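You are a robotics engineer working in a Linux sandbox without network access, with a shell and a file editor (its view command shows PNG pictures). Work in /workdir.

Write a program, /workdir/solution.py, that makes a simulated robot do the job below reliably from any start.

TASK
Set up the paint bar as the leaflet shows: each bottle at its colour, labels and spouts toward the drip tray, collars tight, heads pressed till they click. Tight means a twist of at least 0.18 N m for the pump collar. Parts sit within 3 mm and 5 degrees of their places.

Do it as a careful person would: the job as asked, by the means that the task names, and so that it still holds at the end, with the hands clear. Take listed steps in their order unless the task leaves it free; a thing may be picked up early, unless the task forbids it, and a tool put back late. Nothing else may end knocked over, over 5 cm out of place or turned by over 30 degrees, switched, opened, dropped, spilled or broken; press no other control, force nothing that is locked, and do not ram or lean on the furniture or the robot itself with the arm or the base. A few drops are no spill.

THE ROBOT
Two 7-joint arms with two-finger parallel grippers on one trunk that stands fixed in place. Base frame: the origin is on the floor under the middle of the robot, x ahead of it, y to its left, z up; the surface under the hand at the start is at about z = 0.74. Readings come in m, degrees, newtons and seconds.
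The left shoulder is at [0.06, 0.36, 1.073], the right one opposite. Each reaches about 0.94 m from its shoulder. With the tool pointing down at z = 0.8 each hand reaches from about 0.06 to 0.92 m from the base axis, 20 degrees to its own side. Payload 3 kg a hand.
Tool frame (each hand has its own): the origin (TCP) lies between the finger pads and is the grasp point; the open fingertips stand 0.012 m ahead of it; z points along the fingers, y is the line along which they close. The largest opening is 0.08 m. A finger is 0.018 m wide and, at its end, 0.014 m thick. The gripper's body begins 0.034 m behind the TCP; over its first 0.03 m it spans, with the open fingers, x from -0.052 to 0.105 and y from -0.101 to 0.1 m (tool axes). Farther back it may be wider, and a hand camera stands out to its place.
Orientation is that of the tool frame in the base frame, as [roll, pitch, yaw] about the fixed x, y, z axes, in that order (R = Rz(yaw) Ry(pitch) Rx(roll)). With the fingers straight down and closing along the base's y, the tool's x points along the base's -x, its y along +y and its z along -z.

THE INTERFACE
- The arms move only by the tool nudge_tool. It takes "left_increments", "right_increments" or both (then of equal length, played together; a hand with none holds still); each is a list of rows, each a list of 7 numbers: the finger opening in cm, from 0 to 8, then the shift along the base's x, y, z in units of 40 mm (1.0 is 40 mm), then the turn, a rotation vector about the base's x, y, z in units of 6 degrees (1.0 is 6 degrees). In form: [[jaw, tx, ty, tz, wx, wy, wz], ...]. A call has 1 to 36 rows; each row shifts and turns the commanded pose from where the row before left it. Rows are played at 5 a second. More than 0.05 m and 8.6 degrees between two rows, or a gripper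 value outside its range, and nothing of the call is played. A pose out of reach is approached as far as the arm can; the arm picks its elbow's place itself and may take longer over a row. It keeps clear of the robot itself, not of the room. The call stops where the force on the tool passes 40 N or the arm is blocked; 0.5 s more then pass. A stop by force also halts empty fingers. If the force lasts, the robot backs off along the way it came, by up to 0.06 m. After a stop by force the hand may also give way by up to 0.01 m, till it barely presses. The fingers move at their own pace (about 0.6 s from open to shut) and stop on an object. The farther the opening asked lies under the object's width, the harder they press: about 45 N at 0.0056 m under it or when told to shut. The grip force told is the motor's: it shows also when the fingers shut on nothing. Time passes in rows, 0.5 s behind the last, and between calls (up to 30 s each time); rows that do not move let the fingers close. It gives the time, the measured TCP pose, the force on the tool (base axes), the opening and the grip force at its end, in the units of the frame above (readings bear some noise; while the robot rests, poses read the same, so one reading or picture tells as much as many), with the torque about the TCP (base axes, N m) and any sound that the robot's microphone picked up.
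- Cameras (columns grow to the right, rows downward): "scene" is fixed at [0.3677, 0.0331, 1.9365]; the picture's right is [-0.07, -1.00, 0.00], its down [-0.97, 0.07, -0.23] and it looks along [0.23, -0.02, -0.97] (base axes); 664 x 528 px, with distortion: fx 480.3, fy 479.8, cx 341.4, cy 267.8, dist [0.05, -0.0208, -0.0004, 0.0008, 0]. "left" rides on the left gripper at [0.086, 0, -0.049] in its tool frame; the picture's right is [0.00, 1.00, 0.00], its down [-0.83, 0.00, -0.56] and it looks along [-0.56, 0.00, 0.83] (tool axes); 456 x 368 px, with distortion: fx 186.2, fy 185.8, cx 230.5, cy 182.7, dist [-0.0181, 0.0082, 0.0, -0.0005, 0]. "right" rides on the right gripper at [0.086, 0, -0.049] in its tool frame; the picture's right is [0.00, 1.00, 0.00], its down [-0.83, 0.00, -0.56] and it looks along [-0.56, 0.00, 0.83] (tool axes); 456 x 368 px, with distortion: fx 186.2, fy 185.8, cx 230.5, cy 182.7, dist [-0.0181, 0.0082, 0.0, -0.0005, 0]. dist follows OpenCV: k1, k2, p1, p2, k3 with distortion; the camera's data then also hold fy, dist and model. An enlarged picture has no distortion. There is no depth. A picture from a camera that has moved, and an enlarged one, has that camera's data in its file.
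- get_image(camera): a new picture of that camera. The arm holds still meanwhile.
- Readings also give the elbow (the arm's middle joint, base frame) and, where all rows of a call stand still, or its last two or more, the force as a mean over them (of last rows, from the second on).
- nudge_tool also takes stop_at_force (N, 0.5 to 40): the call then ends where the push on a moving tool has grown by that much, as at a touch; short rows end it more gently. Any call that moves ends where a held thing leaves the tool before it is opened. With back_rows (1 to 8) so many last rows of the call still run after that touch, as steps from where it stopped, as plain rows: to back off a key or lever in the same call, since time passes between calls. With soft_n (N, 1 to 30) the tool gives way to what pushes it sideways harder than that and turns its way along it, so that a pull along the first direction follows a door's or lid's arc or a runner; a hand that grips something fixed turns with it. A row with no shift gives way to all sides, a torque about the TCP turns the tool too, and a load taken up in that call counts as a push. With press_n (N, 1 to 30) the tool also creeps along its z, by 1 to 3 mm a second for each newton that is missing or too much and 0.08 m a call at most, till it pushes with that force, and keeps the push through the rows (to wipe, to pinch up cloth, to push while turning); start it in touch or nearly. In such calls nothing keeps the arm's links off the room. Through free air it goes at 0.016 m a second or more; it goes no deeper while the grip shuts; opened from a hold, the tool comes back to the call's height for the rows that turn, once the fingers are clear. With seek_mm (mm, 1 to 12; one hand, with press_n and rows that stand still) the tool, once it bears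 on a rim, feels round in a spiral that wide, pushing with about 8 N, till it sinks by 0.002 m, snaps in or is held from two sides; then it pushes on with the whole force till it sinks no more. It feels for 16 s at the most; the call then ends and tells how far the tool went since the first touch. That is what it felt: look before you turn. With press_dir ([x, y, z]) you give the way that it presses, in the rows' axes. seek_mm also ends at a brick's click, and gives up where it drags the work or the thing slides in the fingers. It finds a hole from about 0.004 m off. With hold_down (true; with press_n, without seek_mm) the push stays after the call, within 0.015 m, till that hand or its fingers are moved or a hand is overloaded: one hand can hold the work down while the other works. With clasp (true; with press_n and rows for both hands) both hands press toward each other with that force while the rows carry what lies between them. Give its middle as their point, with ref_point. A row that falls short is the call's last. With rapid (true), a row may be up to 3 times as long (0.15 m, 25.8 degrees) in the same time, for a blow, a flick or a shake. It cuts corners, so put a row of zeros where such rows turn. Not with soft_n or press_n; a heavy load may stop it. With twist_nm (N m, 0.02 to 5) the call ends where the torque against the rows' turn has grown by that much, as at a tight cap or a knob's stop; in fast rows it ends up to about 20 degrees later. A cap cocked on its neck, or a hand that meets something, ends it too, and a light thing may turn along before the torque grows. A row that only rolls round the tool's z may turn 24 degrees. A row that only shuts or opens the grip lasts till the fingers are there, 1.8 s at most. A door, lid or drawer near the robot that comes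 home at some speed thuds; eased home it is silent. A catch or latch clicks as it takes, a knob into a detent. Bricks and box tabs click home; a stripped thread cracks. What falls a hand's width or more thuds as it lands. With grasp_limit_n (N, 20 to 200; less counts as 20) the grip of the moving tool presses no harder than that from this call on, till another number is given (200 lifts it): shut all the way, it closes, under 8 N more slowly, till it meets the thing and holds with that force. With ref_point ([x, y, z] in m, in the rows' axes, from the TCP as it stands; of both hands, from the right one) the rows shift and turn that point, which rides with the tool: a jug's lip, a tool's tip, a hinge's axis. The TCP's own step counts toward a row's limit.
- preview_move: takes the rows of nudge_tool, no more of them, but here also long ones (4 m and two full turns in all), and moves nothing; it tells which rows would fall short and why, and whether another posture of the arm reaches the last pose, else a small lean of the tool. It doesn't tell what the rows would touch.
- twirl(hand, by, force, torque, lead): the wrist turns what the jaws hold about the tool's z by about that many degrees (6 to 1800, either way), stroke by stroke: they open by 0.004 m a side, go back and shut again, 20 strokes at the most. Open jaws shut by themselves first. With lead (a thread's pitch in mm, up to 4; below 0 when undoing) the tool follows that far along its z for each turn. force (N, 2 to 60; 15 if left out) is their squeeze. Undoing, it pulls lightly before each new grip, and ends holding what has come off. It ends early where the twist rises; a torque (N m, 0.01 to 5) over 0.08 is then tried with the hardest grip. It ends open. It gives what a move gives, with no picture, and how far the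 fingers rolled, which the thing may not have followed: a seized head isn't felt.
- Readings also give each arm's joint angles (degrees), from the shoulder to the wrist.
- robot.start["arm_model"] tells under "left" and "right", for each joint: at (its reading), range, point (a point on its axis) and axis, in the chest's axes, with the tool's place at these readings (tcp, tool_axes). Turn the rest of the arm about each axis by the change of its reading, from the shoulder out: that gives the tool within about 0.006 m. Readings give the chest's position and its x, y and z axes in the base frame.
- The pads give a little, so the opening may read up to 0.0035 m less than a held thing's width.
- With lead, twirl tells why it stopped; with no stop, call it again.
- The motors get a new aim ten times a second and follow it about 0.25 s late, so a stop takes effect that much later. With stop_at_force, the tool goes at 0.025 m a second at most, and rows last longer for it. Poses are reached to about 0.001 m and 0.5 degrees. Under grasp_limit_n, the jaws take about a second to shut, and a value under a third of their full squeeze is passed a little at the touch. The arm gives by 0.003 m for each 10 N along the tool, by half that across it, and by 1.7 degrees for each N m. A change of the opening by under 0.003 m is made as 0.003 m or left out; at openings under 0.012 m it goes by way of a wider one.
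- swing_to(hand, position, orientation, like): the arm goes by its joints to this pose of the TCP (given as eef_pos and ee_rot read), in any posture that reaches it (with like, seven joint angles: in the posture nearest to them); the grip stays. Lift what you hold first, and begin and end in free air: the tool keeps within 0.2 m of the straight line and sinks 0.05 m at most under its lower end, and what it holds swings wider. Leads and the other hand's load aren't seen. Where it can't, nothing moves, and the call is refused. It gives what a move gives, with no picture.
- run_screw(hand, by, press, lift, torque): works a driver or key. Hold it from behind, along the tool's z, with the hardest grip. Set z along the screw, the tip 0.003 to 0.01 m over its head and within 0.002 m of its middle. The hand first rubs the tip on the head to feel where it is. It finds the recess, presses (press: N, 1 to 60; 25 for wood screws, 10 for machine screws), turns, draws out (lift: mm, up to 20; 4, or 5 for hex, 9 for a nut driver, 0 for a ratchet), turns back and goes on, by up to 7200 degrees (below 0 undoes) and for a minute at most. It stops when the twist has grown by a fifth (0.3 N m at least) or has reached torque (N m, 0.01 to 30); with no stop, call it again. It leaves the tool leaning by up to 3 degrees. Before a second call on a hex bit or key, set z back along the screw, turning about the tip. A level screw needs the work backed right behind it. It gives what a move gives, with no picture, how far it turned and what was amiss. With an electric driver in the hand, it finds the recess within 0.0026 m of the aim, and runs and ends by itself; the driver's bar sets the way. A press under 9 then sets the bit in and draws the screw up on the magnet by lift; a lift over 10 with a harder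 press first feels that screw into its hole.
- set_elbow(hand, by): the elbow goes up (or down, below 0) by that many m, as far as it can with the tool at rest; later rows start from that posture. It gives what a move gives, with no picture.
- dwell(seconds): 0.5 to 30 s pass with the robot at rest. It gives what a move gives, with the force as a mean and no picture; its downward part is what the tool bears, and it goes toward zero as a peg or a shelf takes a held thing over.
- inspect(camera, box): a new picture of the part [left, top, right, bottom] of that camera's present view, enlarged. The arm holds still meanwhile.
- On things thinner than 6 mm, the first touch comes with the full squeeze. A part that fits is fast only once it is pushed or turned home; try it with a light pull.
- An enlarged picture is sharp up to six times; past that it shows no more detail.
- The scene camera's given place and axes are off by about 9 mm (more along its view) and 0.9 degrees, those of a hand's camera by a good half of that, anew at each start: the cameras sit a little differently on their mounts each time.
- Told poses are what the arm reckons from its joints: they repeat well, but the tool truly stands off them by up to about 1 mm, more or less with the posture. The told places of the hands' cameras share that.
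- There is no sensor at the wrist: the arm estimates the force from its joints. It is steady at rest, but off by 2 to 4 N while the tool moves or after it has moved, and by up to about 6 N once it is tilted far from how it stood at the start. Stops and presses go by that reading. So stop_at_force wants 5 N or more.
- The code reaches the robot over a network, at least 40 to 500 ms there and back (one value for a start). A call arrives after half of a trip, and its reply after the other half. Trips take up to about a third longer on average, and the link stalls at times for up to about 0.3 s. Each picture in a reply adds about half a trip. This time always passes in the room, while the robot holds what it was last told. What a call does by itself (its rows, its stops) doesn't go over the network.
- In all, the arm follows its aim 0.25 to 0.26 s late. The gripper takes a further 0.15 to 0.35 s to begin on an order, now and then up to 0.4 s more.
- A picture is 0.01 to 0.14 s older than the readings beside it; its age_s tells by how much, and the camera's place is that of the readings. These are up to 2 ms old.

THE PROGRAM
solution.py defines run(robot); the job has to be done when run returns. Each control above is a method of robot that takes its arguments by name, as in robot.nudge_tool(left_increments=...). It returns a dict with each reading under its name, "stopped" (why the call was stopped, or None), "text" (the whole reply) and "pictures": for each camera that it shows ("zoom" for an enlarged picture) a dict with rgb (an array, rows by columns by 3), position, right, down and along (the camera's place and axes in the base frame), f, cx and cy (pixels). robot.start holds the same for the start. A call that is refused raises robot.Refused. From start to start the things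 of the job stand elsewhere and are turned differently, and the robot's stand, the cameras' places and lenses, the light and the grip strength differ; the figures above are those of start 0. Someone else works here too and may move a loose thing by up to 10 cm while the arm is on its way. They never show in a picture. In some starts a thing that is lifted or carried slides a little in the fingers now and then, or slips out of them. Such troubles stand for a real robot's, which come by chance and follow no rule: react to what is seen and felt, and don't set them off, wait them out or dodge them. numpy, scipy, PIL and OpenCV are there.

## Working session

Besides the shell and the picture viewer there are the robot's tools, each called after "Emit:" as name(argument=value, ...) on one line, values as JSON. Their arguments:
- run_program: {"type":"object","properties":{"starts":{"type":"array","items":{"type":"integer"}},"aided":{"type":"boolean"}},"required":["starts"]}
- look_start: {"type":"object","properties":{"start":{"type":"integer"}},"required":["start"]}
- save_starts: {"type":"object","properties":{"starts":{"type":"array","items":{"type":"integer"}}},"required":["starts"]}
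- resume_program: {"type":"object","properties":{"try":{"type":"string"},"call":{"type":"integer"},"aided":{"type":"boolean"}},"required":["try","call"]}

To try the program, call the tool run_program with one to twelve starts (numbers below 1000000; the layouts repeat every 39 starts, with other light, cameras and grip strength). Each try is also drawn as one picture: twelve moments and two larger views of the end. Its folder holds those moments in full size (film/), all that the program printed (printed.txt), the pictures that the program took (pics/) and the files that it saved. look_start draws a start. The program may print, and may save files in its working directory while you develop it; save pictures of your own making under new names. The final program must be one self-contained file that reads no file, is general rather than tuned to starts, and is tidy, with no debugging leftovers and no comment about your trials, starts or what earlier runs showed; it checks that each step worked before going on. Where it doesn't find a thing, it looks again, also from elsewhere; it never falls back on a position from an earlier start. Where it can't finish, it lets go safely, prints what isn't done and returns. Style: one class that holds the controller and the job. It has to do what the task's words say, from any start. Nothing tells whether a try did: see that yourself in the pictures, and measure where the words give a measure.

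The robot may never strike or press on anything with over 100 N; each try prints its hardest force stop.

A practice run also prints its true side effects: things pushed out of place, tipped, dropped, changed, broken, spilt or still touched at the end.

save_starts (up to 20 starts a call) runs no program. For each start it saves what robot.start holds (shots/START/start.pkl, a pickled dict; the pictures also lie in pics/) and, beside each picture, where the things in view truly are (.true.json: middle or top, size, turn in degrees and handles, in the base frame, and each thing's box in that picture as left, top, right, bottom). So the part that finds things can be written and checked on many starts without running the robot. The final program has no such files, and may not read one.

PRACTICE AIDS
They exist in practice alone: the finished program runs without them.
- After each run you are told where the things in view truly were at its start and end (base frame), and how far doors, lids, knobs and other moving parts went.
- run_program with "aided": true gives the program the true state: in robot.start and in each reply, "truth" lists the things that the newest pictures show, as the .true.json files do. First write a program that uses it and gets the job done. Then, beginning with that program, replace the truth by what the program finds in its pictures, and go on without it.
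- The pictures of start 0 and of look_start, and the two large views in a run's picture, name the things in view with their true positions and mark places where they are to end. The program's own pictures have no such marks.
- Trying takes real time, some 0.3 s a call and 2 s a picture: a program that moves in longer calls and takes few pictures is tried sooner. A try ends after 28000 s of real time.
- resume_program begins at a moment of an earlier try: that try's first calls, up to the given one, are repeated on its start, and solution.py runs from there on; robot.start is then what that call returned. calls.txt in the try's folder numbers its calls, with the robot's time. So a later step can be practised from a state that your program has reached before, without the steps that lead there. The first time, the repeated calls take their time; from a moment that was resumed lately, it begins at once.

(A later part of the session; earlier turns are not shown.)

```bash
cd /workdir; sed -n 1,440p dev/p2_job.py
```

```text
# ---------------------------------------------------------------------------- grips and room

HANDS = {"left": 1, "right": -1}
ALL_ROUND = range(0, 360, 30)

# Where on a part the TCP goes, the headings and leans of the tool, the opening before, the width held
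# and how much less the grip is liked.
GRIPS = {
    "stand": [((0, 3.8, 34), (0, 180), (0, 15, 30, -15), 30, 10.7, 0)]
             + [((x, 30, 34), (90, 270), (0, 12), 44, 24, 0.5) for x in (-37, 37)],
    "tray": [((0, y, 20), (0, 180), (0, 15, 30), 18, 3, 0) for y in (-24.4, 24.4)]
            + [((x, 0, 20), (90, 270), (0, 15), 18, 3, 4) for x in (-106.4, 106.4)],
    "grate": [((x, 0, 23), (90, 270), (0, 15, 30), 36, 3.6, 0) for x in (-37, 37)]
             + [((x, 0, 28), (0, 180), (0, 15), 38, 24, 5) for x in (-37, 37)],
    "bottle": [((0, 0, 104), ALL_ROUND, (0, 15, 30), 50, 26.5, 0)],
    "barrel": [((0, 0, 17), ALL_ROUND, (0, 12, 24, 36), 36, 14, 0)],
    "collar": [((0, 0, 19), range(0, 360, 15), (0,), 52, 35, 0), ((0, 0, 17), range(0, 360, 15), (15, 30), 48, 35, 6)],
    "head": [((0, 0, 22), (90, 270), (0, 12, 24), 46, 27, 0),
             ((0, 0, 22), (65, 115, 245, 295), (0, 12, 24), 46, 27, 1)],
}
DRAG_GRIPS = ([((x, 34, 34), (90, 270), (0, 12), 40, 19, 0) for x in (-108.5, 108.5)]
              + [((x, y, 34), (0, 180), (0, 15, 30), 30, 10.7, 1) for x in POCKETS for y in (3.8, 64.6)])

# Where a fallen part is pinched, the lines along which the fingers may close, and the width held.
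RADIAL = [turn(z=angle)[:3, 0] for angle in range(0, 180, 15)]
PINCHES = {
    "tray": [((x, 0, 8), [Y], 52) for x in (-75, 75)] + [((x, y, 8), [UP], 16) for x in (-75, 75) for y in (-18, 18)],
    "grate": [((x, 0, 4.5), [Y], 42) for x in (-75, 75)]
             + [((x, y, 4.5), [UP], 9) for x in (-75, 75) for y in (-16, 16)],
    "bottle": [((0, 0, z), [X, Y], 48) for z in (44, 20, 68)]
              + [((0, 0, 44), [unit(X + Y), unit(X - Y)], 63), ((0, 0, 103), RADIAL, 26.5)],
    "barrel": [((0, 0, z), RADIAL, width) for z, width in ((-16, 17), (-52, 6), (-72, 6), (31, 8))],
    "collar": [((0, 0, 8), RADIAL, 35), ((0, 0, 8.5), [UP], 17)],
    "head": [((0, 0, 6), RADIAL, 15), ((0, 0, 2), [Y], 15), ((0, 0, 13.8), [UP], 27.6), ((0, -42, 20), [X, UP], 8),
             ((0, -58, 16), [X], 8)],
}
APPROACH = [shift(0, -30, -70), shift(0, 30, -70), shift(z=-30), np.eye(4)]
PECKS = [(0, 0, 0)] * 2 + [*ring(1.7, 0, 6)[0][0]] + [*ring(3.2, 0, 12)[0][0]]

# Shifts along a part's x and y, and turns, that work it off the rim of its recess.
RUBS = {"tray": [(3, 0, 0), (-3, 0, 0), (0, 0, 0), (0, 2, 0), (0, -2, 0)],
        "bottle": [(x, y, yaw) for yaw in (3, -3, 0) for x, y in ((1.5, 0), (0, 1.5), (-1.5, 0), (0, -1.5))]}


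def make_seat(base, pose, turns=(0,), entry=8.0, rest=0.0, leeway=5.0):
    """On what and where a part sits and how it may be turned; how far above that it enters and first
    rests, and how much higher a touch may come before it means that the part is caught."""
    return SimpleNamespace(base=base, pose=pose, turns=turns, entry=entry, rest=rest, leeway=leeway)


def aimed(point, heading, lean=0.0):
    """A tool pose with the fingers down, the camera looking along the heading and leaning that way."""
    return shift(*point) @ turn(z=heading) @ turn(y=-lean) @ np.diag([-1.0, 1.0, -1.0, 1.0])


def heading_of(tool):
    return np.degrees(np.arctan2(-tool[..., 1, 0] - tool[..., 0, 1], tool[..., 1, 1] - tool[..., 0, 0]))


def sampled(solids):
    """Points on the solids' edges, round sides and flat ends."""
    points = []
    for is_round, low, high in solids:
        if is_round:
            points += [ring(high[0], z, 12)[0][0] for z in np.linspace(low[2], high[2], int((high - low)[2] / 9) + 2)]
            points += [ring(high[0] / 2, z, 12)[0][0] for z in (low[2], high[2])]
            continue
        for gaps in ((6, 999, 999), (999, 6, 999), (999, 999, 12), (18, 18, 999)):
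            ticks = [np.linspace(a, b, int((b - a) / gap) + 2) for a, b, gap in zip(low, high, gaps)]
            points.append(np.array(list(itertools.product(*ticks))))
    return np.vstack(points)


@functools.lru_cache
def surface(kind):
    return sampled(SOLIDS[kind])


def middle_of(kind):
    return np.average([(low + high) / 2 for _, low, high in SOLIDS[kind]], 0,
                      [np.prod(high - low) for _, low, high in SOLIDS[kind]])


def extent_of(kind):
    return np.linalg.norm(surface(kind) - middle_of(kind), axis=1).max()


def resting(kind, attitude, place):
    """The pose of a part that rests in that attitude with its middle above the place."""
    foot = np.r_[carry(attitude, middle_of(kind))[:2], carry(attitude, surface(kind))[:, 2].min()]
    return shift(*(place - foot)) @ attitude


def gap_to(points, solids):
    """The least distance from the points to the solids."""
    least = 99.0
    for is_round, low, high in solids if len(points) else []:
        outside = np.maximum(low - points, points - high)
        if is_round:
            outside[:, :2] = np.c_[np.hypot(points[:, 0], points[:, 1]) - high[0], -np.ones(len(points))]
        least = min(least, np.sqrt((np.maximum(outside, 0.0) ** 2).sum(1).min()))
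    return least


def lowest(pose, solids):
    return carry(pose, np.vstack([corners(solid) for solid in solids]))[:, 2].min()


def room_for(tool, opening, obstacles):
    """How far the gripper's body and its fingers stay from the obstacle points and the table."""
    points = carry(inverse(tool), obstacles)
    points = points[(np.abs(points[:, :2]) < 140).all(1) & (points[:, 2] < 40)]
    solids = [(is_round, np.r_[low[:2], min(low[2], -100)], high) for is_round, low, high in gripper_solids(opening)]
    return [min(gap_to(points, group), lowest(tool, group) - TABLE) for group in (solids[:6], solids[6:])]


def make_grip(pose, opening, width, cost, least=None):
    """The tool's pose on a part, the opening before, and the width and the least width that it holds."""
    return SimpleNamespace(pose=pose, opening=opening, width=width, cost=cost, least=least or max(width - 4, 0.8))


def make_grips(kind, table=None):
    grips = []
    for point, headings, leans, opening, width, cost in table or GRIPS[kind]:
        for heading, lean in itertools.product(headings, leans):
            rise = 12 * np.cos(np.radians(lean)) + 10.5 * abs(np.sin(np.radians(lean))) - 12
            grips.append(make_grip(aimed(point + rise * UP, heading, lean), opening, width, cost + abs(lean) / 12))
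    return [grip for grip in grips if gap_to(carry(inverse(grip.pose), surface(kind)), gripper_solids(0)[:6]) > 2]


def make_pinches(kind, pose):
    """Grips from above on a part that lies anyhow, as deep as the surface under it allows."""
    pinches, floor = [], max(TABLE, carry(pose, surface(kind))[:, 2].min()) + 1
    for point, axes, width in PINCHES[kind]:
        opening = width + 14
        for axis, side, lean, spare in itertools.product(axes, (-1, 1), range(-36, 37, 12), (0, 3.5, 7)):
            closing, tool = side * pose[:3, :3] @ axis, np.eye(4)
            down = unit(closing * closing[2] - UP)
            tool[:3] = np.c_[np.cross(closing, down), closing, down, carry(pose, point)]
            back = spare + max(0, floor - lowest(tool @ turn(y=lean), gripper_solids(opening)[6:])) / max(-down[2], 0.1)
            held = inverse(pose) @ tool @ shift(z=-back) @ turn(y=lean)
            if (abs(closing[2]) < 0.55 and back < 11
                    and gap_to(carry(inverse(held), surface(kind)), gripper_solids(width + 4)) > 1):
                cost = abs(lean) / 18 + 6 * abs(closing[2]) + back / 6 + spare / 4
                pinches.append(make_grip(held, opening, width, cost + np.linalg.norm(point - middle_of(kind)) / 40))
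    return pinches


def make_grabs(kind, pose):
    """Grips from any side, for a part that can't be pinched squarely: it turns as the fingers shut."""
    grabs, points = [], carry(pose, surface(kind))
    floor = max(TABLE, points[:, 2].min()) + 1
    for (point, _, width), heading, lean, spare in itertools.product(PINCHES[kind], range(0, 360, 10),
                                                                     range(-48, 37, 12), (0, 5)):
        tool = aimed(carry(pose, point), heading, lean)
        tool = shift(z=spare + max(0, floor - lowest(tool, gripper_solids(0)[6:]))) @ tool
        x, y, z = carry(inverse(tool), points).T
        between = y[(np.abs(x) < 14) & (z < 14)]
        if np.any((np.abs(x) < 8) & (z < 7)) and np.ptp(between) < 68:
            span, held = np.ptp(between), inverse(pose) @ tool @ shift(y=(between.min() + between.max()) / 2)
            if gap_to(carry(inverse(held), surface(kind)), gripper_solids(span + 10)) > 1:
                cost = 5 + abs(lean) / 18 + spare / 3 + abs(span - width) / 6
                grabs.append(make_grip(held, span + 10, span, cost, least=3))
    return grabs


def grips_beside(pinch, grips):
    """The grips that one hand can reach while the other holds the pinch; less liked where room is tight."""
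    points = carry(pinch.pose, sampled(gripper_solids(pinch.width) + gripper_solids(pinch.opening)[6:]))
    gaps = [min(gap_to(carry(inverse(grip.pose @ stage), points), gripper_solids(grip.opening)) for stage in APPROACH)
            for grip in grips]
    return [SimpleNamespace(**{**vars(grip), "cost": grip.cost + (max(0, 20 - gap) / 6) ** 2})
            for grip, gap in zip(grips, gaps) if gap > 4]


# ---------------------------------------------------------------------------- the controller and the job

FLAT = (5, 5, 2, 0.05, 0.05, 5)
FREE = (5, 5, 4, 8, 8, 8)
SEEN, RECOGNISED, BEYOND_DOUBT = 0.5, 0.62, 1.45
NEARBY_YAWS = np.arange(-6, 7, 1.5)
PITCH, THREAD, TIGHT = 3.0, 900.0, 0.2
NATURAL_JOINTS = [-22, -20, 0, 135, 0, 65, -22]
PARKING = {hand: aimed((470, 530 * side, TABLE + 380), 0) for hand, side in HANDS.items()}


class PaintBar:
    """Finds the parts with the hand cameras and puts them together in the leaflet's order."""

    def __init__(self, robot):
        self.robot, self.reading = robot, robot.start
        self.openings = dict.fromkeys(HANDS, 80.0)
        self.lenses = {hand: robot.start["pictures"][hand] for hand in HANDS}
        self.mounts = {hand: inverse(self.tool(hand)) @ self.told_camera(self.lenses[hand]) for hand in HANDS}
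        self.slack = dict.fromkeys(HANDS, 6.0)
        chest = np.array(robot.start["chest position"])
        self.shoulders = {hand: 1000 * (chest + robot.start["arm_model"][hand]["point"][0]) for hand in HANDS}
        self.things = []
        self.stand, self.board, self.leaflet, self.tray, self.grate = (
            self.add(kind) for kind in ("stand", "board", "leaflet", "tray", "grate"))
        self.bottles = [self.add("bottle", paint) for paint in PAINTS]
        self.collars = [self.add("collar") for _ in PAINTS]
        self.barrels = [self.add("barrel", base=self.board, pose=shift(x, 92.5, 96)) for x in RACK_PLACES]
        self.heads = [self.add("head", base=self.board, pose=shift(x, 12.5, 20)) for x in RACK_PLACES]
        self.steps = [[self.tray], [self.grate], self.bottles, self.barrels, self.collars, self.heads]
        self.parts = sum(self.steps, [])
        self.stand_place = np.eye(4)
        self.clicked = False

    # ------------------------------------------------------------------------ what is where

    def add(self, kind, paint=None, base=None, pose=None):
        """A thing's pose is counted from its base: another thing, a hand or, with none, the robot."""
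        thing = SimpleNamespace(number=len(self.things), kind=kind, paint=paint, base=base, pose=pose,
                                name=f"{paint} {kind}" if paint else kind, seat=None, origin=None, shots=[], twists=[],
                                misses=[], lost=False, fell=False, fast=False, done=False)
        self.things.append(thing)
        return thing

    def frame(self, base):
        if base is None:
            return np.eye(4)
        return self.tool(base) if isinstance(base, str) else self.where(base)

    def where(self, thing):
        return self.frame(thing.base) @ thing.pose

    def set_where(self, thing, pose):
        thing.pose = inverse(self.frame(thing.base)) @ pose

    def rebase(self, thing, base):
        pose = self.where(thing)
        thing.base = base
        self.set_where(thing, pose)

    def root(self, thing):
        return self.root(thing.base) if isinstance(thing.base, SimpleNamespace) else thing

    def held(self, hand):
        return next((thing for thing in self.things if thing.base == hand), None)

    def others(self, *left_out):
        """The things that have been found and are in no hand."""
        return [thing for thing in self.things if self.root(thing).pose is not None
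                and self.root(thing).base is None and not any(thing is other for other in left_out)]

    def obstacles(self, *left_out):
        return np.vstack([carry(self.where(thing), surface(thing.kind)) for thing in self.others(*left_out)]
                         + [np.zeros((1, 3))])

    def safe_height(self):
        return 18 + max([TABLE + 136] + [carry(self.where(thing), surface(thing.kind))[:, 2].max()
                                         for thing in self.others(self.leaflet)])

    # ------------------------------------------------------------------------ moving the arms

    def tool(self, hand):
        pose = shift(*(1000 * np.array(self.reading[hand + "_eef_pos"])))
        pose[:3, :3] = Rotation.from_euler("xyz", self.reading[hand + "_ee_rot"], degrees=True).as_matrix()
        return pose

    def width(self, hand):
        return 1000 * self.reading[hand + "_width"]

    def winding(self, hand):
        """How far the arm is twisted from its natural posture."""
        joints = self.reading[hand + "_joint angles"]
        return max(abs(joints[2]), abs(joints[4]) / 2)

    def posture(self, hand, tool):
        """The wrist's distance from the shoulder, the heading at the middle of its roll, and the roll."""
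        arm, fingers = tool[..., :3, 3] - self.shoulders[hand], tool[..., :3, 2]
        flange = arm - 207 * fingers
        along = (flange * fingers).sum(-1)
        reach = np.hypot(along, np.linalg.norm(np.cross(flange, fingers), axis=-1) - 88)
        middle = np.degrees(np.arctan2(arm[..., 1], arm[..., 0])) - 45 * HANDS[hand]
        return reach, middle, wrap(heading_of(tool) - middle)

    def strain(self, hand, tool):
        """How awkward a tool pose is for the arm; infinite where it is out of reach."""
        reach, _, roll = self.posture(hand, tool)
        cost = (np.maximum(reach - 660, 0) / 22) ** 2 + (np.maximum(np.abs(roll) - 110, 0) / 25) ** 2
        return np.where((reach < 710) & (reach > 240) & (np.abs(roll) < 148) & (tool[..., 2, 2] < -0.6), cost, np.inf)

    def route(self, hand, start, goal, pace, spin=8.0):
        """Poses from start to goal, turning the way that keeps the wrist within its range."""
        ends = []
        for pose in (start, goal):
            heading = sum(self.posture(hand, pose)[1:])
            ends.append(np.r_[pose[:3, 3], heading, rotvec(pose @ inverse(aimed((0, 0, 0), heading)))])
        if abs(ends[1][3] - ends[0][3]) > 330:
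            ends[1][3] = ends[0][3] + wrap(ends[1][3] - ends[0][3])
        span = ends[1] - ends[0]
        count = np.ceil(max(np.linalg.norm(span[:3]) / pace, (abs(span[3]) + np.linalg.norm(span[4:])) / spin))
        return [shift(*value[:3]) @ turn(*value[4:]) @ aimed((0, 0, 0), value[3])
                for value in np.linspace(*ends, int(count) + 1)[1:]]

    def heed(self, hand, reply):
        """Takes in the reply to a move.  False if something stopped the hand."""
        self.reading, load = reply, self.held(hand)
        self.clicked |= "snap" in reply["text"] or "click" in reply["text"]
        if load and (self.width(hand) < 0.4 * load.width or "left the tool" in (reply["stopped"] or "")):
            self.rebase(load, None)
            load.lost = load.fell = load is not self.stand
            raise RuntimeError(f"the {load.name} has slipped out of the fingers")
        return not reply["stopped"]

    def drive(self, hand, poses, opening=None, rest=1, **guard):
        """Leads the tool through the poses.  False if something stopped it."""
        if opening is not None:
            self.openings[hand] = opening
        steps = [difference(pose, before) for before, pose in zip([self.tool(hand)] + poses, poses)]
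        rows = [[self.openings[hand] / 10] + (step / (40, 40, 40, 6, 6, 6)).tolist()
                for step in steps + [np.zeros(6)] * rest]
        return all(self.heed(hand, self.robot.nudge_tool(**{hand + "_increments": rows[first:first + 36]}, **guard))
                   for first in range(0, len(rows), 36))

    def swing(self, hand, goal):
        """Goes to the goal by the joints, in the most natural posture.  False if the arm finds no way."""
        angles = Rotation.from_matrix(goal[:3, :3]).as_euler("xyz", degrees=True)
        try:
            reply = self.robot.swing_to(hand=hand, position=(goal[:3, 3] / 1000).tolist(), orientation=angles.tolist(),
                                        like=NATURAL_JOINTS)
        except self.robot.Refused:
            return False
        if not self.heed(hand, reply):
            raise RuntimeError("the arm was stopped in its swing")
        return True

    def move(self, hand, goal, pace, **options):
        return self.drive(hand, self.route(hand, self.tool(hand), goal, pace), **options)

    def rise(self, hand, height, pace=10):
        if not self.move(hand, self.within_reach(hand, shift(z=height) @ self.tool(hand)), pace):
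            raise RuntimeError("the hand was stopped on its way up")

    def settle(self, hand, goal):
        """A short move in free air, corrected until the readings agree with the goal."""
        for gain in (1.0, 0.6, 0.6):
            miss = difference(goal, self.tool(hand))
            if np.linalg.norm(miss[:3]) < 0.5 and np.linalg.norm(miss[3:]) < 0.25:
                return
            if np.linalg.norm(miss[:3]) > 70 or np.linalg.norm(miss[3:]) > 25:
                break
            if not self.move(hand, nudged(self.tool(hand), gain * miss), 8, stop_at_force=15):
                raise RuntimeError("the hand was stopped above its goal")
        if np.linalg.norm(difference(goal, self.tool(hand))[:3]) > 2:
            raise RuntimeError("the arm falls short of its goal")

    def lower(self, hand, goal, pace=3.0, force=7):
        """Goes to the goal gently.  True if it ended at a touch."""
        return not self.move(hand, goal, pace, stop_at_force=force)

    def set_jaws(self, hand, opening, squeeze=200):
        self.drive(hand, [], opening=opening, rest=3, grasp_limit_n=squeeze)

    def within_reach(self, hand, tool):
        inward = unit((self.shoulders[hand] - tool[:3, 3]) * (1, 1, 0))
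        while self.posture(hand, tool)[0] > 712:
            tool = shift(*(2 * inward)) @ tool
        return tool

    def underside(self, hand, tool):
        """The height of the lowest point of the gripper and what it holds."""
        load = self.held(hand)
        heights = [lowest(tool, gripper_solids(self.openings[hand]))]
        return min(heights + ([lowest(tool @ load.pose, SOLIDS[load.kind])] if load else []))

    def room_along(self, hand, poses):
        """How far the gripper and what it holds stay from all other things in each of the poses."""
        obstacles, load = self.obstacles(), self.held(hand)
        gaps = [min(room_for(pose, self.width(hand) if load else self.openings[hand], obstacles)) for pose in poses]
        if load:
            return np.minimum(gaps, [gap_to(carry(inverse(pose @ load.pose), obstacles), SOLIDS[load.kind])
                                     for pose in poses])
        return np.array(gaps)

    def travel(self, hand, goal, opening=None, height=None):
        """Goes up, across above all things, and down to the goal."""
        if opening is not None:
            self.openings[hand] = opening
        start, pace = self.tool(hand), 25 if self.held(hand) else 40
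        for extra in range(0, 181, 20):
            floor = (height or self.safe_height()) + extra
            up, over = (self.within_reach(hand, shift(z=max(0, floor - self.underside(hand, pose))) @ pose)
                        for pose in (start, goal))
            across = self.route(hand, up, over, pace)
            if np.all(self.room_along(hand, across[::2]) > 9):
                break
        if not self.drive(hand, self.route(hand, start, up, pace) + across + self.route(hand, over, goal, 15)):
            raise RuntimeError("the hand was stopped on its way")
        if self.winding(hand) > 25:
            self.heed(hand, self.robot.set_elbow(hand=hand, by=0.3))

    def park(self, hand):
        if np.linalg.norm(self.tool(hand)[:3, 3] - PARKING[hand][:3, 3]) > 20:
            self.travel(hand, PARKING[hand])
        if self.winding(hand) > 25:
            self.swing(hand, PARKING[hand])

    def nearest_hand(self, thing):
        return min(HANDS, key=lambda hand: np.linalg.norm(self.where(thing)[:3, 3] - self.shoulders[hand]))

    def use(self, hand):
        """Gets the other hand out of the way, and unwinds this arm if it needs it."""
        for other in HANDS:
            if other != hand or self.winding(hand) > 75:
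                self.park(other)

    # ------------------------------------------------------------------------ looking

    @staticmethod
    def told_camera(picture):
        pose = shift(*(1000 * np.array(picture["position"])))
        pose[:3, :3] = Rotation.from_matrix(np.c_[picture["right"], picture["down"], picture["along"]]).as_matrix()
        return pose

    def camera(self, shot):
        return shot.tool @ self.mounts[shot.hand]

    def shoot(self, hand, things=(), margin=14.0):
        """A picture from where the hand is: enlarged round the things, or whole."""
        if things:
            lens = self.lenses[hand]
            size = np.array(lens["rgb"].shape[1::-1])
            points = carry(inverse(self.tool(hand) @ self.mounts[hand]),
                           np.vstack([carry(self.where(thing), surface(thing.kind)) for thing in things]))
            depth = np.maximum(points[:, 2:], 40.0)
            low, high = (np.clip((lens["cx"], lens["cy"]) + lens["f"] * bound((points[:, :2] + pad) / depth, axis=0),
                                 0, size) for bound, pad in ((np.min, -margin), (np.max, margin)))
            half = max(((high - low) / size).max(), 1 / 6) * size / 2
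            middle = np.clip((low + high) / 2, half, size - half)
            window = np.rint(np.r_[middle - half, middle + half]).astype(int)
            reply = self.robot.inspect(camera=hand, box=window.tolist())
        else:
            reply = self.robot.get_image(camera=hand)
        self.reading = {**self.reading, **reply}
        shot = make_shot(reply["pictures"]["zoom" if things else hand], hand, self.tool(hand), self.width(hand),
```

```bash
cd /workdir; sed -n 441,860p dev/p2_job.py
```

```text
                         self.mounts[hand], self.slack[hand])
        shot.loads = [(load, self.where(load)) for load in map(self.held, HANDS) if load]
        shot.grippers = [(self.tool(other), gripper_solids(self.width(other))) for other in HANDS
                         if other != hand and self.held(other)]
        return shot

    def views(self, thing, shots):
        """Each shot with its camera and the solids that may hide the thing in it."""
        near = [(other, self.where(other)) for other in self.others(thing, self.leaflet)
                if np.linalg.norm(self.where(other)[:2, 3] - self.where(thing)[:2, 3]) < 280]
        return [(shot, self.camera(shot), shot.grippers
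                 + [(pose, SOLIDS[other.kind]) for other, pose in near + shot.loads if other is not thing])
                for shot in shots]

    def vantages(self, hand, thing, count, slant=22, sideways=(0,), liked=None):
        """Tool poses from which the camera sees the thing well, from differing sides."""
        points = carry(self.where(thing), surface(thing.kind))
        points = points[points[:, 2] > points[:, 2].max() - 60]
        middle = (points.min(0) + points.max(0)) / 2
        radius = np.linalg.norm(points - middle, axis=1).max()
        points = points[::len(points) // 40 + 1]
        blockers = [(inverse(self.where(other)), SOLIDS[other.kind]) for other in self.others(thing, self.leaflet)
                    if np.linalg.norm(self.where(other)[:2, 3] - middle[:2]) < 230]
        floor, sheet, options = self.safe_height() + 2, carry(self.where(self.leaflet), surface("leaflet")), []
        mount, roll = self.mounts[hand], self.posture(hand, self.tool(hand))[2]
        for heading, lean, aside in itertools.product(range(0, 360, 20), (0, 15, 30), sideways):
            ray = aimed((0, 0, 0), heading, slant + lean)[:3, 2]
            tool = aimed((0, 0, 0), heading, lean)
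            tool[:3, 3] = middle - max(150, 2 * radius) * ray + aside * tool[:3, 1] - carry(tool, mount[:3, 3])
            tool = shift(*(-ray * max(0, floor - self.underside(hand, tool)) / -ray[2])) @ tool
            cost = float(self.strain(hand, tool)) + lean / 10
            if np.isfinite(cost) and min(room_for(tool, 80, sheet)) > 25:
                eye = (tool @ mount)[:3, 3]
                blocked = np.any([hidden(carry(back, points), carry(back, eye), solids) for back, solids in blockers]
                                 + [np.zeros(len(points), bool)], axis=0)
                cost += 10 * blocked.mean() + abs(self.posture(hand, tool)[2] - roll) / 150
                cost += 0 if liked is None else abs(wrap(heading - liked)) / 15
                options.append((cost, heading, aside, tool))
        if not options:
            raise RuntimeError(f"the {hand} camera can't get a view of the {thing.name}")
        chosen, apart = [], min(90, 300 / count)
        for number in range(count):
            aside = sideways[number % len(sideways)]
            chosen.append(min(options, key=lambda option: option[0] + 9 * (option[2] != aside)
                              + sum(8 * max(0, 1 - abs(wrap(option[1] - other[1])) / apart) for other in chosen)))
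        return sorted((option[3] for option in chosen), key=lambda tool: self.posture(hand, tool)[2])

    def look_at(self, hand, thing, count, margin=14.0, **wishes):
        self.use(hand)
        shots = []
        for tool in self.vantages(hand, thing, count, **wishes):
            self.travel(hand, tool, opening=None if self.held(hand) else 80)
            shots.append(self.shoot(hand, [thing], margin))
        return shots

    def rests(self, thing, views, radius):
        """For each way in which a loose part may lie near its place, the pose that meets most edges."""
        middle = carry(self.where(thing), middle_of(thing.kind))
        heights = {TABLE}
        for other in self.others(thing, self.leaflet):
            below = carry(inverse(self.where(other)), middle)[:2]
            heights |= {round(self.where(other)[2, 3] + high[2]) for is_round, low, high in SOLIDS[other.kind]
                        if np.all((low[:2] - 20 < below) & (below < high[:2] + 20)) and not is_round}
        yaws = np.arange(0, 360, 300 / extent_of(thing.kind))
        return [search_edges(thing.kind, [resting(thing.kind, turn(z=yaw) @ attitude, (*middle[:2], z))
                                          for yaw in yaws for z in heights], views, radius)
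                for attitude in RESTS[thing.kind]]

    def likelihood(self, thing, found):
        """How well a loose part's pose is borne out; 0 inside what it rests on, or where another part lies."""
        def sunk_into(other):
            core = [(False, low + (4, 4, 4 if low[2] > 3 else -50), high - 4) for _, low, high in SOLIDS[other.kind]]
            return not gap_to(carry(inverse(self.where(other)), points), core)

        points, middle = carry(found.pose, surface(thing.kind)), carry(found.pose, middle_of(thing.kind))
        grounds = [self.stand, self.board] + [self.grate] * (self.grate.done and thing is not self.grate)
        taken = any(np.linalg.norm((carry(other.pose, middle_of(other.kind)) - middle)[:2]) < 15
                    for other in self.others(thing, self.stand, self.board) if other.base is None and not other.lost)
        if taken or points[:, 2].min() < TABLE - 7 or any(map(sunk_into, grounds)):
            return 0.0
        return found.share + found.weakest - tilt_of(found.pose) / (450 if thing.kind == "tray" else 1200)

    def fit(self, thing, shots, radius, yaws=(0,), needed=SEEN):
        """Looks for the thing's outline within radius of where it should be, and takes what it finds.

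        Returns how well it matches, or 0 if it isn't there.
        """
        views, pose = self.views(thing, shots), self.where(thing)
        anyhow = thing.base is None and (thing.fell or thing.kind == "collar")
        spread, windows, plane = FLAT, (5, 4, 3, 2, 2), (X, Y)
        if anyhow or thing.base in tuple(HANDS):
            spread, windows, plane = FREE, (8, 6) + windows, shots[-1].tool[:3, :2].T
        elif thing.base is None:
            spread, pose = (5, 5, 0.3, 0.05, 0.05, 5), shift(z=TABLE - pose[2, 3]) @ pose
        elif thing.kind in ("barrel", "head"):
            spread = (5, 5, 2 if thing.kind == "head" and thing.base is not self.board else 0.4, 1, 1, 5)
        starts = [pose]
        if thing.base and thing.kind in ("tray", "grate") and spread is FLAT:
            level = self.goal(thing.seat, min(thing.seat.turns, key=lambda yaw: self.turned(thing, yaw)))
            spread, high = (1.5, 1.5, 0.3, 0.1, 0.1, 0.7), thing.seat.entry
            starts = [level @ shift(2 * end, 0, abs(end) * high / 2) @ turn(y=-0.27 * end * high) for end in (0, -1, 1)]
        elif radius and anyhow:
            starts += self.rests(thing, views, radius)
        elif radius:
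            slides = 2 * radius * np.arange(-3, 4) if thing.kind in ("tray", "grate") and not thing.base else (0,)
            poses = [spun(pose @ shift(x), yaw) for x in slides for yaw in yaws]
            rough = search_edges(thing.kind, poses, views, radius, plane)
            starts += [rough, search_edges(thing.kind, [spun(rough, yaw / 4) for yaw in yaws], views, 4, plane)]
        fits = [fit_edges(thing.kind, start, views, spread, windows) for start in starts]
        if anyhow and thing.kind == "tray":
            fits += [fit_edges("tray", found.pose @ shift(z=16) @ turn(x=180), views, spread, (2, 2)) for found in fits]
        found = max(fits, key=lambda found: self.likelihood(thing, found) if anyhow else found.share)
        if found.share < needed or found.weakest < needed - 0.1 or (anyhow and not self.likelihood(thing, found)):
            return 0.0
        self.set_where(thing, found.pose)
        thing.shots = shots
        return found.share + found.weakest

    def measure(self, hand, thing, radius=12, **wishes):
        """Finds the thing near where it should be, in new pictures if it lay off their middle."""
        yaws = (0,) if thing.kind in ("barrel", "collar") else NEARBY_YAWS
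        for _ in range(3):
            before = self.where(thing)
            if not self.fit(thing, self.look_at(hand, thing, 3 if thing.fell else 2, **wishes), radius, yaws):
                break
            if np.linalg.norm((self.where(thing) - before) @ [*middle_of(thing.kind), 1]) < 12:
                return True
        return False

    def locate(self, hand, thing):
        """Measures the thing from close by, looking over the whole table again if it isn't there."""
        for _ in range(2):
            if self.measure(hand, thing):
                return
            self.survey()
        if not self.measure(hand, thing, 16, slant=32):
            raise RuntimeError(f"the {thing.name} can't be found")

    def still_there(self, hand, thing):
        """Takes one more picture of the thing.  False if that shows it gone; else it adds to the measure."""
        shot, before = self.shoot(hand, [thing], 8), self.where(thing)
        for windows in ((3, 2), (8, 6, 4, 3, 2)):
            found = fit_edges(thing.kind, before, self.views(thing, [shot]), (1, 1, 0.3, 0.3, 0.3, 1), windows)
            if found.share > SEEN and found.weakest > UNSURE - 0.05:
                self.fit(thing, thing.shots + [shot], 0)
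                return True
        return found.share == 0 and found.weakest == UNSURE

    def survey(self, refine=True, without=None):
        """Looks over the whole table with both cameras and finds all that lies loose on it."""
        shots = []
        for hand, side in HANDS.items():
            if self.held(hand) is None:
                self.use(hand)
                for x, y, heading in ((470, 420, 0), (470, 100, 0), (700, 100, 80), (700, 440, -80)):
                    self.travel(hand, aimed((x, side * y, TABLE + 370), side * heading), opening=80)
                    shots.append(self.shoot(hand))
                self.park(hand)
        for shot in shots:
            shot.shares = colour_shares(shot, self.camera(shot))
        loose = [thing for thing in self.things if thing.base is None and thing is not without
                 and (thing.pose is None or thing.kind == "collar" or not self.fit(thing, shots, 8))]
        for sort in dict.fromkeys((thing.kind, thing.paint) for thing in loose):
            alike = [thing for thing in loose if (thing.kind, thing.paint) == sort]
            for thing, pose in zip(alike, self.spots(alike[0], shots, 0.35)):
                thing.pose = pose
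        for thing in loose:
            if thing.pose is None:
                raise RuntimeError(f"the {thing.name} is nowhere to be seen")
        if refine:
            self.refine(shots)
        return shots

    def spots(self, thing, shots, least, near=None):
        """Upright poses at the best matches of the thing's colours; near is where it is likeliest."""
        yaws = {"tray": range(0, 180, 4), "grate": range(0, 180, 4), "stand": range(0, 360, 6),
                "board": range(0, 360, 6), "leaflet": range(0, 360, 6)}.get(thing.kind, (0,))
        score, places, best_yaws = find_pattern(colour_pattern(thing.kind, thing.paint), shots,
                                                list(map(self.camera, shots)), ((240, 1020), (-640, 680)), yaws)
        if near is not None:
            score *= 0.5 + 0.5 * np.exp(-np.linalg.norm(places - near[:2], axis=2) / 250)
        while score.max() > least:
            peak = np.unravel_index(score.argmax(), score.shape)
            yield shift(*places[peak], TABLE) @ turn(z=best_yaws[peak])
            score[np.linalg.norm(places - places[peak], axis=2) < max(32, 0.6 * extent_of(thing.kind))] = -1

    def hunt(self, thing):
        """Finds a part that has fallen or been moved: on a seat close by, else wherever its colours show."""
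        last, kept = self.where(thing), (thing.base, thing.pose)
        places = [kept] if thing.base else []
        for seat in (thing.origin, thing.seat) if thing.kind in ("barrel", "collar", "head") else ():
            if (seat and seat.base and seat.base is not thing.base
                    and (seat.base is self.board or np.linalg.norm((self.goal(seat) - last)[:2, 3]) < 30)):
                places.append((seat.base, shift(z=seat.rest) @ seat.pose))
        thing.base = thing.pose = None
        try:
            shots = self.survey(without=thing)
            for thing.base, thing.pose in places:
                if self.measure(self.nearest_hand(thing), thing):
                    return
            for shot in shots:
                clear = np.ones(shot.free.shape, np.uint8)
                for other in self.others(thing, self.stand, self.board, self.tray, self.grate):
                    blot(clear, shot, inverse(self.camera(shot)) @ self.where(other), SOLIDS[other.kind], 3)
                shot.shares = {name: share * clear for name, share in shot.shares.items()}
            thing.base, thing.fell, extent, sightings = None, True, extent_of(thing.kind), []
            for spot in [*itertools.islice(self.spots(thing, shots, 0.12, last[:3, 3]), 5), last]:
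                thing.pose = resting(thing.kind, RESTS[thing.kind][-1], (*spot[:2, 3], TABLE))
                close = self.look_at(self.nearest_hand(thing), thing, 3, 15 + 0.6 * extent, slant=28)
                sightings.append((self.fit(thing, close, 18 + extent / 8, needed=RECOGNISED), thing.pose))
                if sightings[-1][0] > BEYOND_DOUBT:
                    break
            match, thing.pose = max(sightings, key=lambda sighting: sighting[0])
            if not match:
                raise RuntimeError(f"the {thing.name} can't be found")
        except RuntimeError:
            thing.base, thing.pose = kept
            raise

    def refine(self, shots):
        for thing in self.things:
            if thing.base is None and thing.pose is not None and thing.kind != "collar":
                yaws = range(0, 90, 6) if thing.kind == "bottle" else NEARBY_YAWS
                self.fit(thing, shots, 70 if thing is self.leaflet else 16, yaws)

    def calibrate(self, hand):
        """Finds how the camera sits on the hand, from views of the stand from many sides."""
        shots = self.look_at(hand, self.stand, 6, margin=25, sideways=(-60, 60))
        views, pose = self.views(self.stand, shots), self.where(self.stand)
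        pose[2, 3] = TABLE
        pose = search_edges("stand", [spun(pose, yaw) for yaw in NEARBY_YAWS], views, 16)
        found = fit_edges("stand", pose, views, (20, 20, 0.01, 0.01, 0.01, 5),
                          (16, 14, 12, 10, 8, 6, 5, 4, 3, 2, 2), [6, 6, 6, 0.7, 0.7, 0.7])
        if found.weakest < 0.6:
            raise RuntimeError("the stand isn't where it was seen")
        self.stand.pose, self.mounts[hand], self.slack[hand] = found.pose, self.mounts[hand] @ found.mount, 1.5
        return shots

    def read_strips(self, shots):
        """Where the pocket of each colour is."""
        evidence = np.zeros((3, 3))
        for shot in shots:
            shares = colour_shares(shot, self.camera(shot))
            for column, x in enumerate(POCKETS):
                strip = line((x - 18, 3, 42), (x + 18, 3, 42), 9)[0]
                pixels = project(shot, carry(inverse(self.camera(shot)) @ self.where(self.stand), strip))
                evidence[:, column] += [sample(shares[paint], pixels[None]).mean() for paint in PAINTS]
        order = max(itertools.permutations(range(3)), key=lambda order: evidence[range(3), order].sum())
        if evidence[range(3), order].min() < 1:
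            raise RuntimeError("the colours on the stand can't be read")
        return [POCKETS[column] for column in order]

    def label_turn(self, bottle, shots):
        """By how much the bottle's frame must be turned for its front to be the label; None if not seen yet.

        The label is told by its print: the other faces are smooth.
        """
        area = np.array(list(itertools.product(range(-12, 13, 3), [-24.3], range(46, 77, 3))))
        details = {}
        for quarter, (shot, camera, blockers) in itertools.product(range(0, 360, 90), self.views(bottle, shots)):
            face = self.where(bottle) @ turn(z=quarter)
            points, eye = carry(face, area), camera[:3, 3]
            pixels = project(shot, carry(inverse(camera), points))[None]
            seen = sample(shot.free, pixels)[0] > 0.99
            for place, solids in blockers:
                seen &= ~hidden(carry(inverse(place), points), carry(inverse(place), eye), solids, -2)
            whiteness = np.where(seen, np.log(sample(shot.image, pixels)[0].min(1) + 60), np.nan)
            bends = np.abs(np.diff(whiteness.reshape(9, -1), 2))
            if unit(eye - points.mean(0)) @ face[:3, 1] < -0.2 and np.isfinite(bends).sum() > 30:
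                details.setdefault(quarter, []).append(np.nanmean(bends))
        labels = [quarter for quarter, values in details.items() if np.median(values) > 0.085]
        labels = labels or [quarter for quarter in range(0, 360, 90) if quarter not in details]
        return labels[0] if len(labels) == 1 else None

    def find_label(self, hand, bottle):
        """Turns the bottle's frame so that its front is the label.  False if that can't be made out."""
        shots = list(bottle.shots)
        for count in (0, 3, 5):
            shots += self.look_at(hand, bottle, count, slant=40) if count else []
            quarter = self.label_turn(bottle, shots)
            if quarter is not None:
                bottle.pose = bottle.pose @ turn(z=quarter)
                return True
        return False

    # ------------------------------------------------------------------------ planning

    def assign_seats(self, pockets):
        self.tray.seat = make_seat(self.stand, shift(0, RECESS_Y, 10), (0, 180), 6, leeway=4)
        self.grate.seat = make_seat(self.tray, shift(z=3), (0, 180), 13, leeway=7)
        for x, bottle, barrel, collar, head in zip(pockets, self.bottles, self.barrels, self.collars, self.heads):
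            bottle.seat = make_seat(self.stand, shift(x, POCKET_Y, 12), (0,), 30, leeway=15)
            barrel.seat = make_seat(bottle, shift(z=112), ALL_ROUND, 85, leeway=15)
            collar.seat = make_seat(barrel, shift(z=-12), ALL_ROUND, 52, 7.5)
            head.seat = make_seat(barrel, shift(z=27.5), (0,), 12.5, 9)

    def goal(self, seat, yaw=0.0):
        """Where a part is to end: upright, and turned like the stand (the grate like its tray)."""
        if seat.base in (None, self.board):
            return self.frame(seat.base) @ seat.pose
        like = self.tray if seat.base is self.tray else self.stand
        return shift(*(self.where(seat.base) @ seat.pose)[:3, 3]) @ turn(z=yaw_of(self.where(like)) + yaw)

    def turned(self, thing, yaw):
        """By how much the thing is turned from its goal."""
        return abs(wrap(yaw_of(self.where(thing)) - yaw_of(self.goal(thing.seat, yaw))))

    def plans(self, thing, seat, hands=HANDS, grips=None, handed=False):
        """Hands, grips and final turns with which the thing can be taken and put on its seat, handy ones first.

        A thing that is handed over needn't be reached where it lies.
        """
        grips = grips or make_grips(thing.kind)
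        holds = np.array([grip.pose for grip in grips])
        goals = np.array([shift(z=seat.rest) @ self.goal(seat, yaw) for yaw in seat.turns])
        picks, places = self.where(thing) @ holds, goals[None] @ holds[:, None]
        lifted, hovering = shift(z=self.lift_for(thing)) @ picks, shift(z=seat.entry - seat.rest + 20) @ places
        options = []
        for hand in hands:
            costs = np.maximum(self.strain(hand, places), self.strain(hand, hovering))
            costs += np.array([grip.cost for grip in grips])[:, None]
            if not handed:
                costs += np.maximum(self.strain(hand, picks), self.strain(hand, lifted))[:, None]
                costs += np.abs(self.posture(hand, picks)[2][:, None] - self.posture(hand, places)[2]) / 200
            options += [(costs[index], hand, index) for index in zip(*np.nonzero(np.isfinite(costs)))]
        obstacles = self.obstacles(thing)

        @functools.lru_cache(None)
        def crowding(number, place=None):
            if handed and place is None:
                return 0.0
            tool, opening = picks[number] if place is None else places[number, place], grips[number].opening
            body, fingers = np.min([room_for(shift(z=z) @ tool, opening, obstacles) for z in (0, 30)], axis=0)
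            if body <= 4 or fingers <= 0.5:
                return np.inf
            failed = sum(np.all(np.abs(difference(tool, miss)) < (8, 8, 8, 25, 25, 25)) for miss in thing.misses)
            return (max(0, 22 - body) / 7) ** 2 + (max(0, 5 - fingers) / 3) ** 2 + 8 * failed

        for cost, hand, (number, place) in sorted(options):
            if np.isfinite(crowding(number)) and np.isfinite(crowding(number, place)):
                yield SimpleNamespace(cost=cost + crowding(number) + crowding(number, place), hand=hand,
                                      grip=grips[number], yaw=seat.turns[place])

    def plan(self, thing, seat, *options, among=13, **more):
        """The best of the first plans, or None."""
        plans = itertools.islice(self.plans(thing, seat, *options, **more), among)
        return min(plans, key=lambda plan: plan.cost, default=None)

    def plan_pass(self, thing, seat):
        """The plans of the hand that picks a fallen thing up and of the hand that takes it from there.

        The second is None if the thing had better be laid down elsewhere first; both if it can't be taken.
        """
        lying, grips = make_seat(None, self.where(thing)), make_grips(thing.kind)
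        pinches = make_pinches(thing.kind, lying.pose)
        grab = self.plan(thing, lying, grips=pinches + make_grabs(thing.kind, lying.pose), among=300)
        best = grab.cost + 25 if grab else np.inf, grab, None
        firsts = itertools.islice(self.plans(thing, lying, grips=pinches) if pinches else [], 300)
        for number, first in enumerate(sorted(firsts, key=lambda plan: plan.cost)):
            if first.cost > best[0] or number > (40 if best[2] else 120):
                break
            beside, takers = grips_beside(first.grip, grips), [hand for hand in HANDS if hand != first.hand]
            second = self.plan(thing, seat, takers, beside, handed=True) if beside else None
            if second and first.cost + second.cost < best[0]:
                best = first.cost + second.cost, first, second
        return best[1:]

    @staticmethod
    def lift_for(thing):
        return 105 if thing.kind == "barrel" else 36

    def trouble_at(self, place):
        """How awkward the whole job would be with the stand at that place."""
        kept = [(thing.base, thing.pose) for thing in self.things]
        self.stand.pose, total = place, 0.0
        for thing in self.parts:
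            if not thing.done:
                plan = self.plan(thing, thing.seat)
                total += plan.cost if plan else 60
                thing.base, thing.pose = thing.seat.base, thing.seat.pose
        for thing, (base, pose) in zip(self.things, kept):
            thing.base, thing.pose = base, pose
        return total

    def stand_gaps(self, places):
        """How far the stand would stay from all other things at each of the places."""
        obstacles = self.obstacles(*(thing for thing in self.things if self.root(thing) is self.stand))
        obstacles = np.unique(np.rint(obstacles[:, :2] / 6) * 6, axis=0)
        gaps = (np.maximum(np.abs((obstacles - place[:2, 3]) @ place[:2, :2]) - (118, 70), 0) for place in places)
        return [np.sqrt((gap ** 2).sum(1).min()) for gap in gaps]

    def stand_places(self):
        """Free places for the stand that both arms reach, the likeliest first."""
        start, tools = self.where(self.stand), np.array([aimed((x, POCKET_Y, 190), 0) for x in POCKETS])
        places = [shift(x, y, TABLE) @ turn(z=yaw_of(start) + yaw)
                  for x, y, yaw in itertools.product(range(440, 781, 20), range(-200, 201, 20), range(-90, 91, 15))]
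        ranked = []
        halfway = [nudged(start, difference(place, start) / 2) for place in places]
        for place, gap, passage in zip(places, self.stand_gaps(places), self.stand_gaps(halfway)):
            reach, step = max(self.posture(hand, place @ tools)[0].max() for hand in HANDS), difference(place, start)
            if reach < 700 and gap > 12:
                effort = np.linalg.norm(step[:2]) / 60 + abs(step[5]) / 25 + 5 * (passage < 10)
                ranked.append((effort + (max(0, reach - 650) / 12) ** 2 + (max(0, 60 - gap) / 12) ** 2, effort, place))
        chosen, alike = [], (45, 45, 1, 1, 1, 25)
        for _, effort, place in sorted(ranked, key=lambda item: item[0]):
            if len(chosen) < 5 and all(np.any(np.abs(difference(place, other)) > alike) for _, other in chosen):
                chosen.append((effort, place))
        return chosen

    # ------------------------------------------------------------------------ taking and putting

    def close_on(self, thing, plan, offset):
        """Goes in to the grip from that offset and shuts the fingers."""
        hand, grip = plan.hand, plan.grip
        target = self.where(thing) @ grip.pose
        self.settle(hand, shift(*offset) @ target)
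        if self.lower(hand, target, 5) and (self.tool(hand) - target)[:3, 3] @ unit(offset) > 2:
            raise RuntimeError(f"the fingers met something on their way to the {thing.name}")
        self.settle(hand, target)
        self.set_jaws(hand, 0)
```

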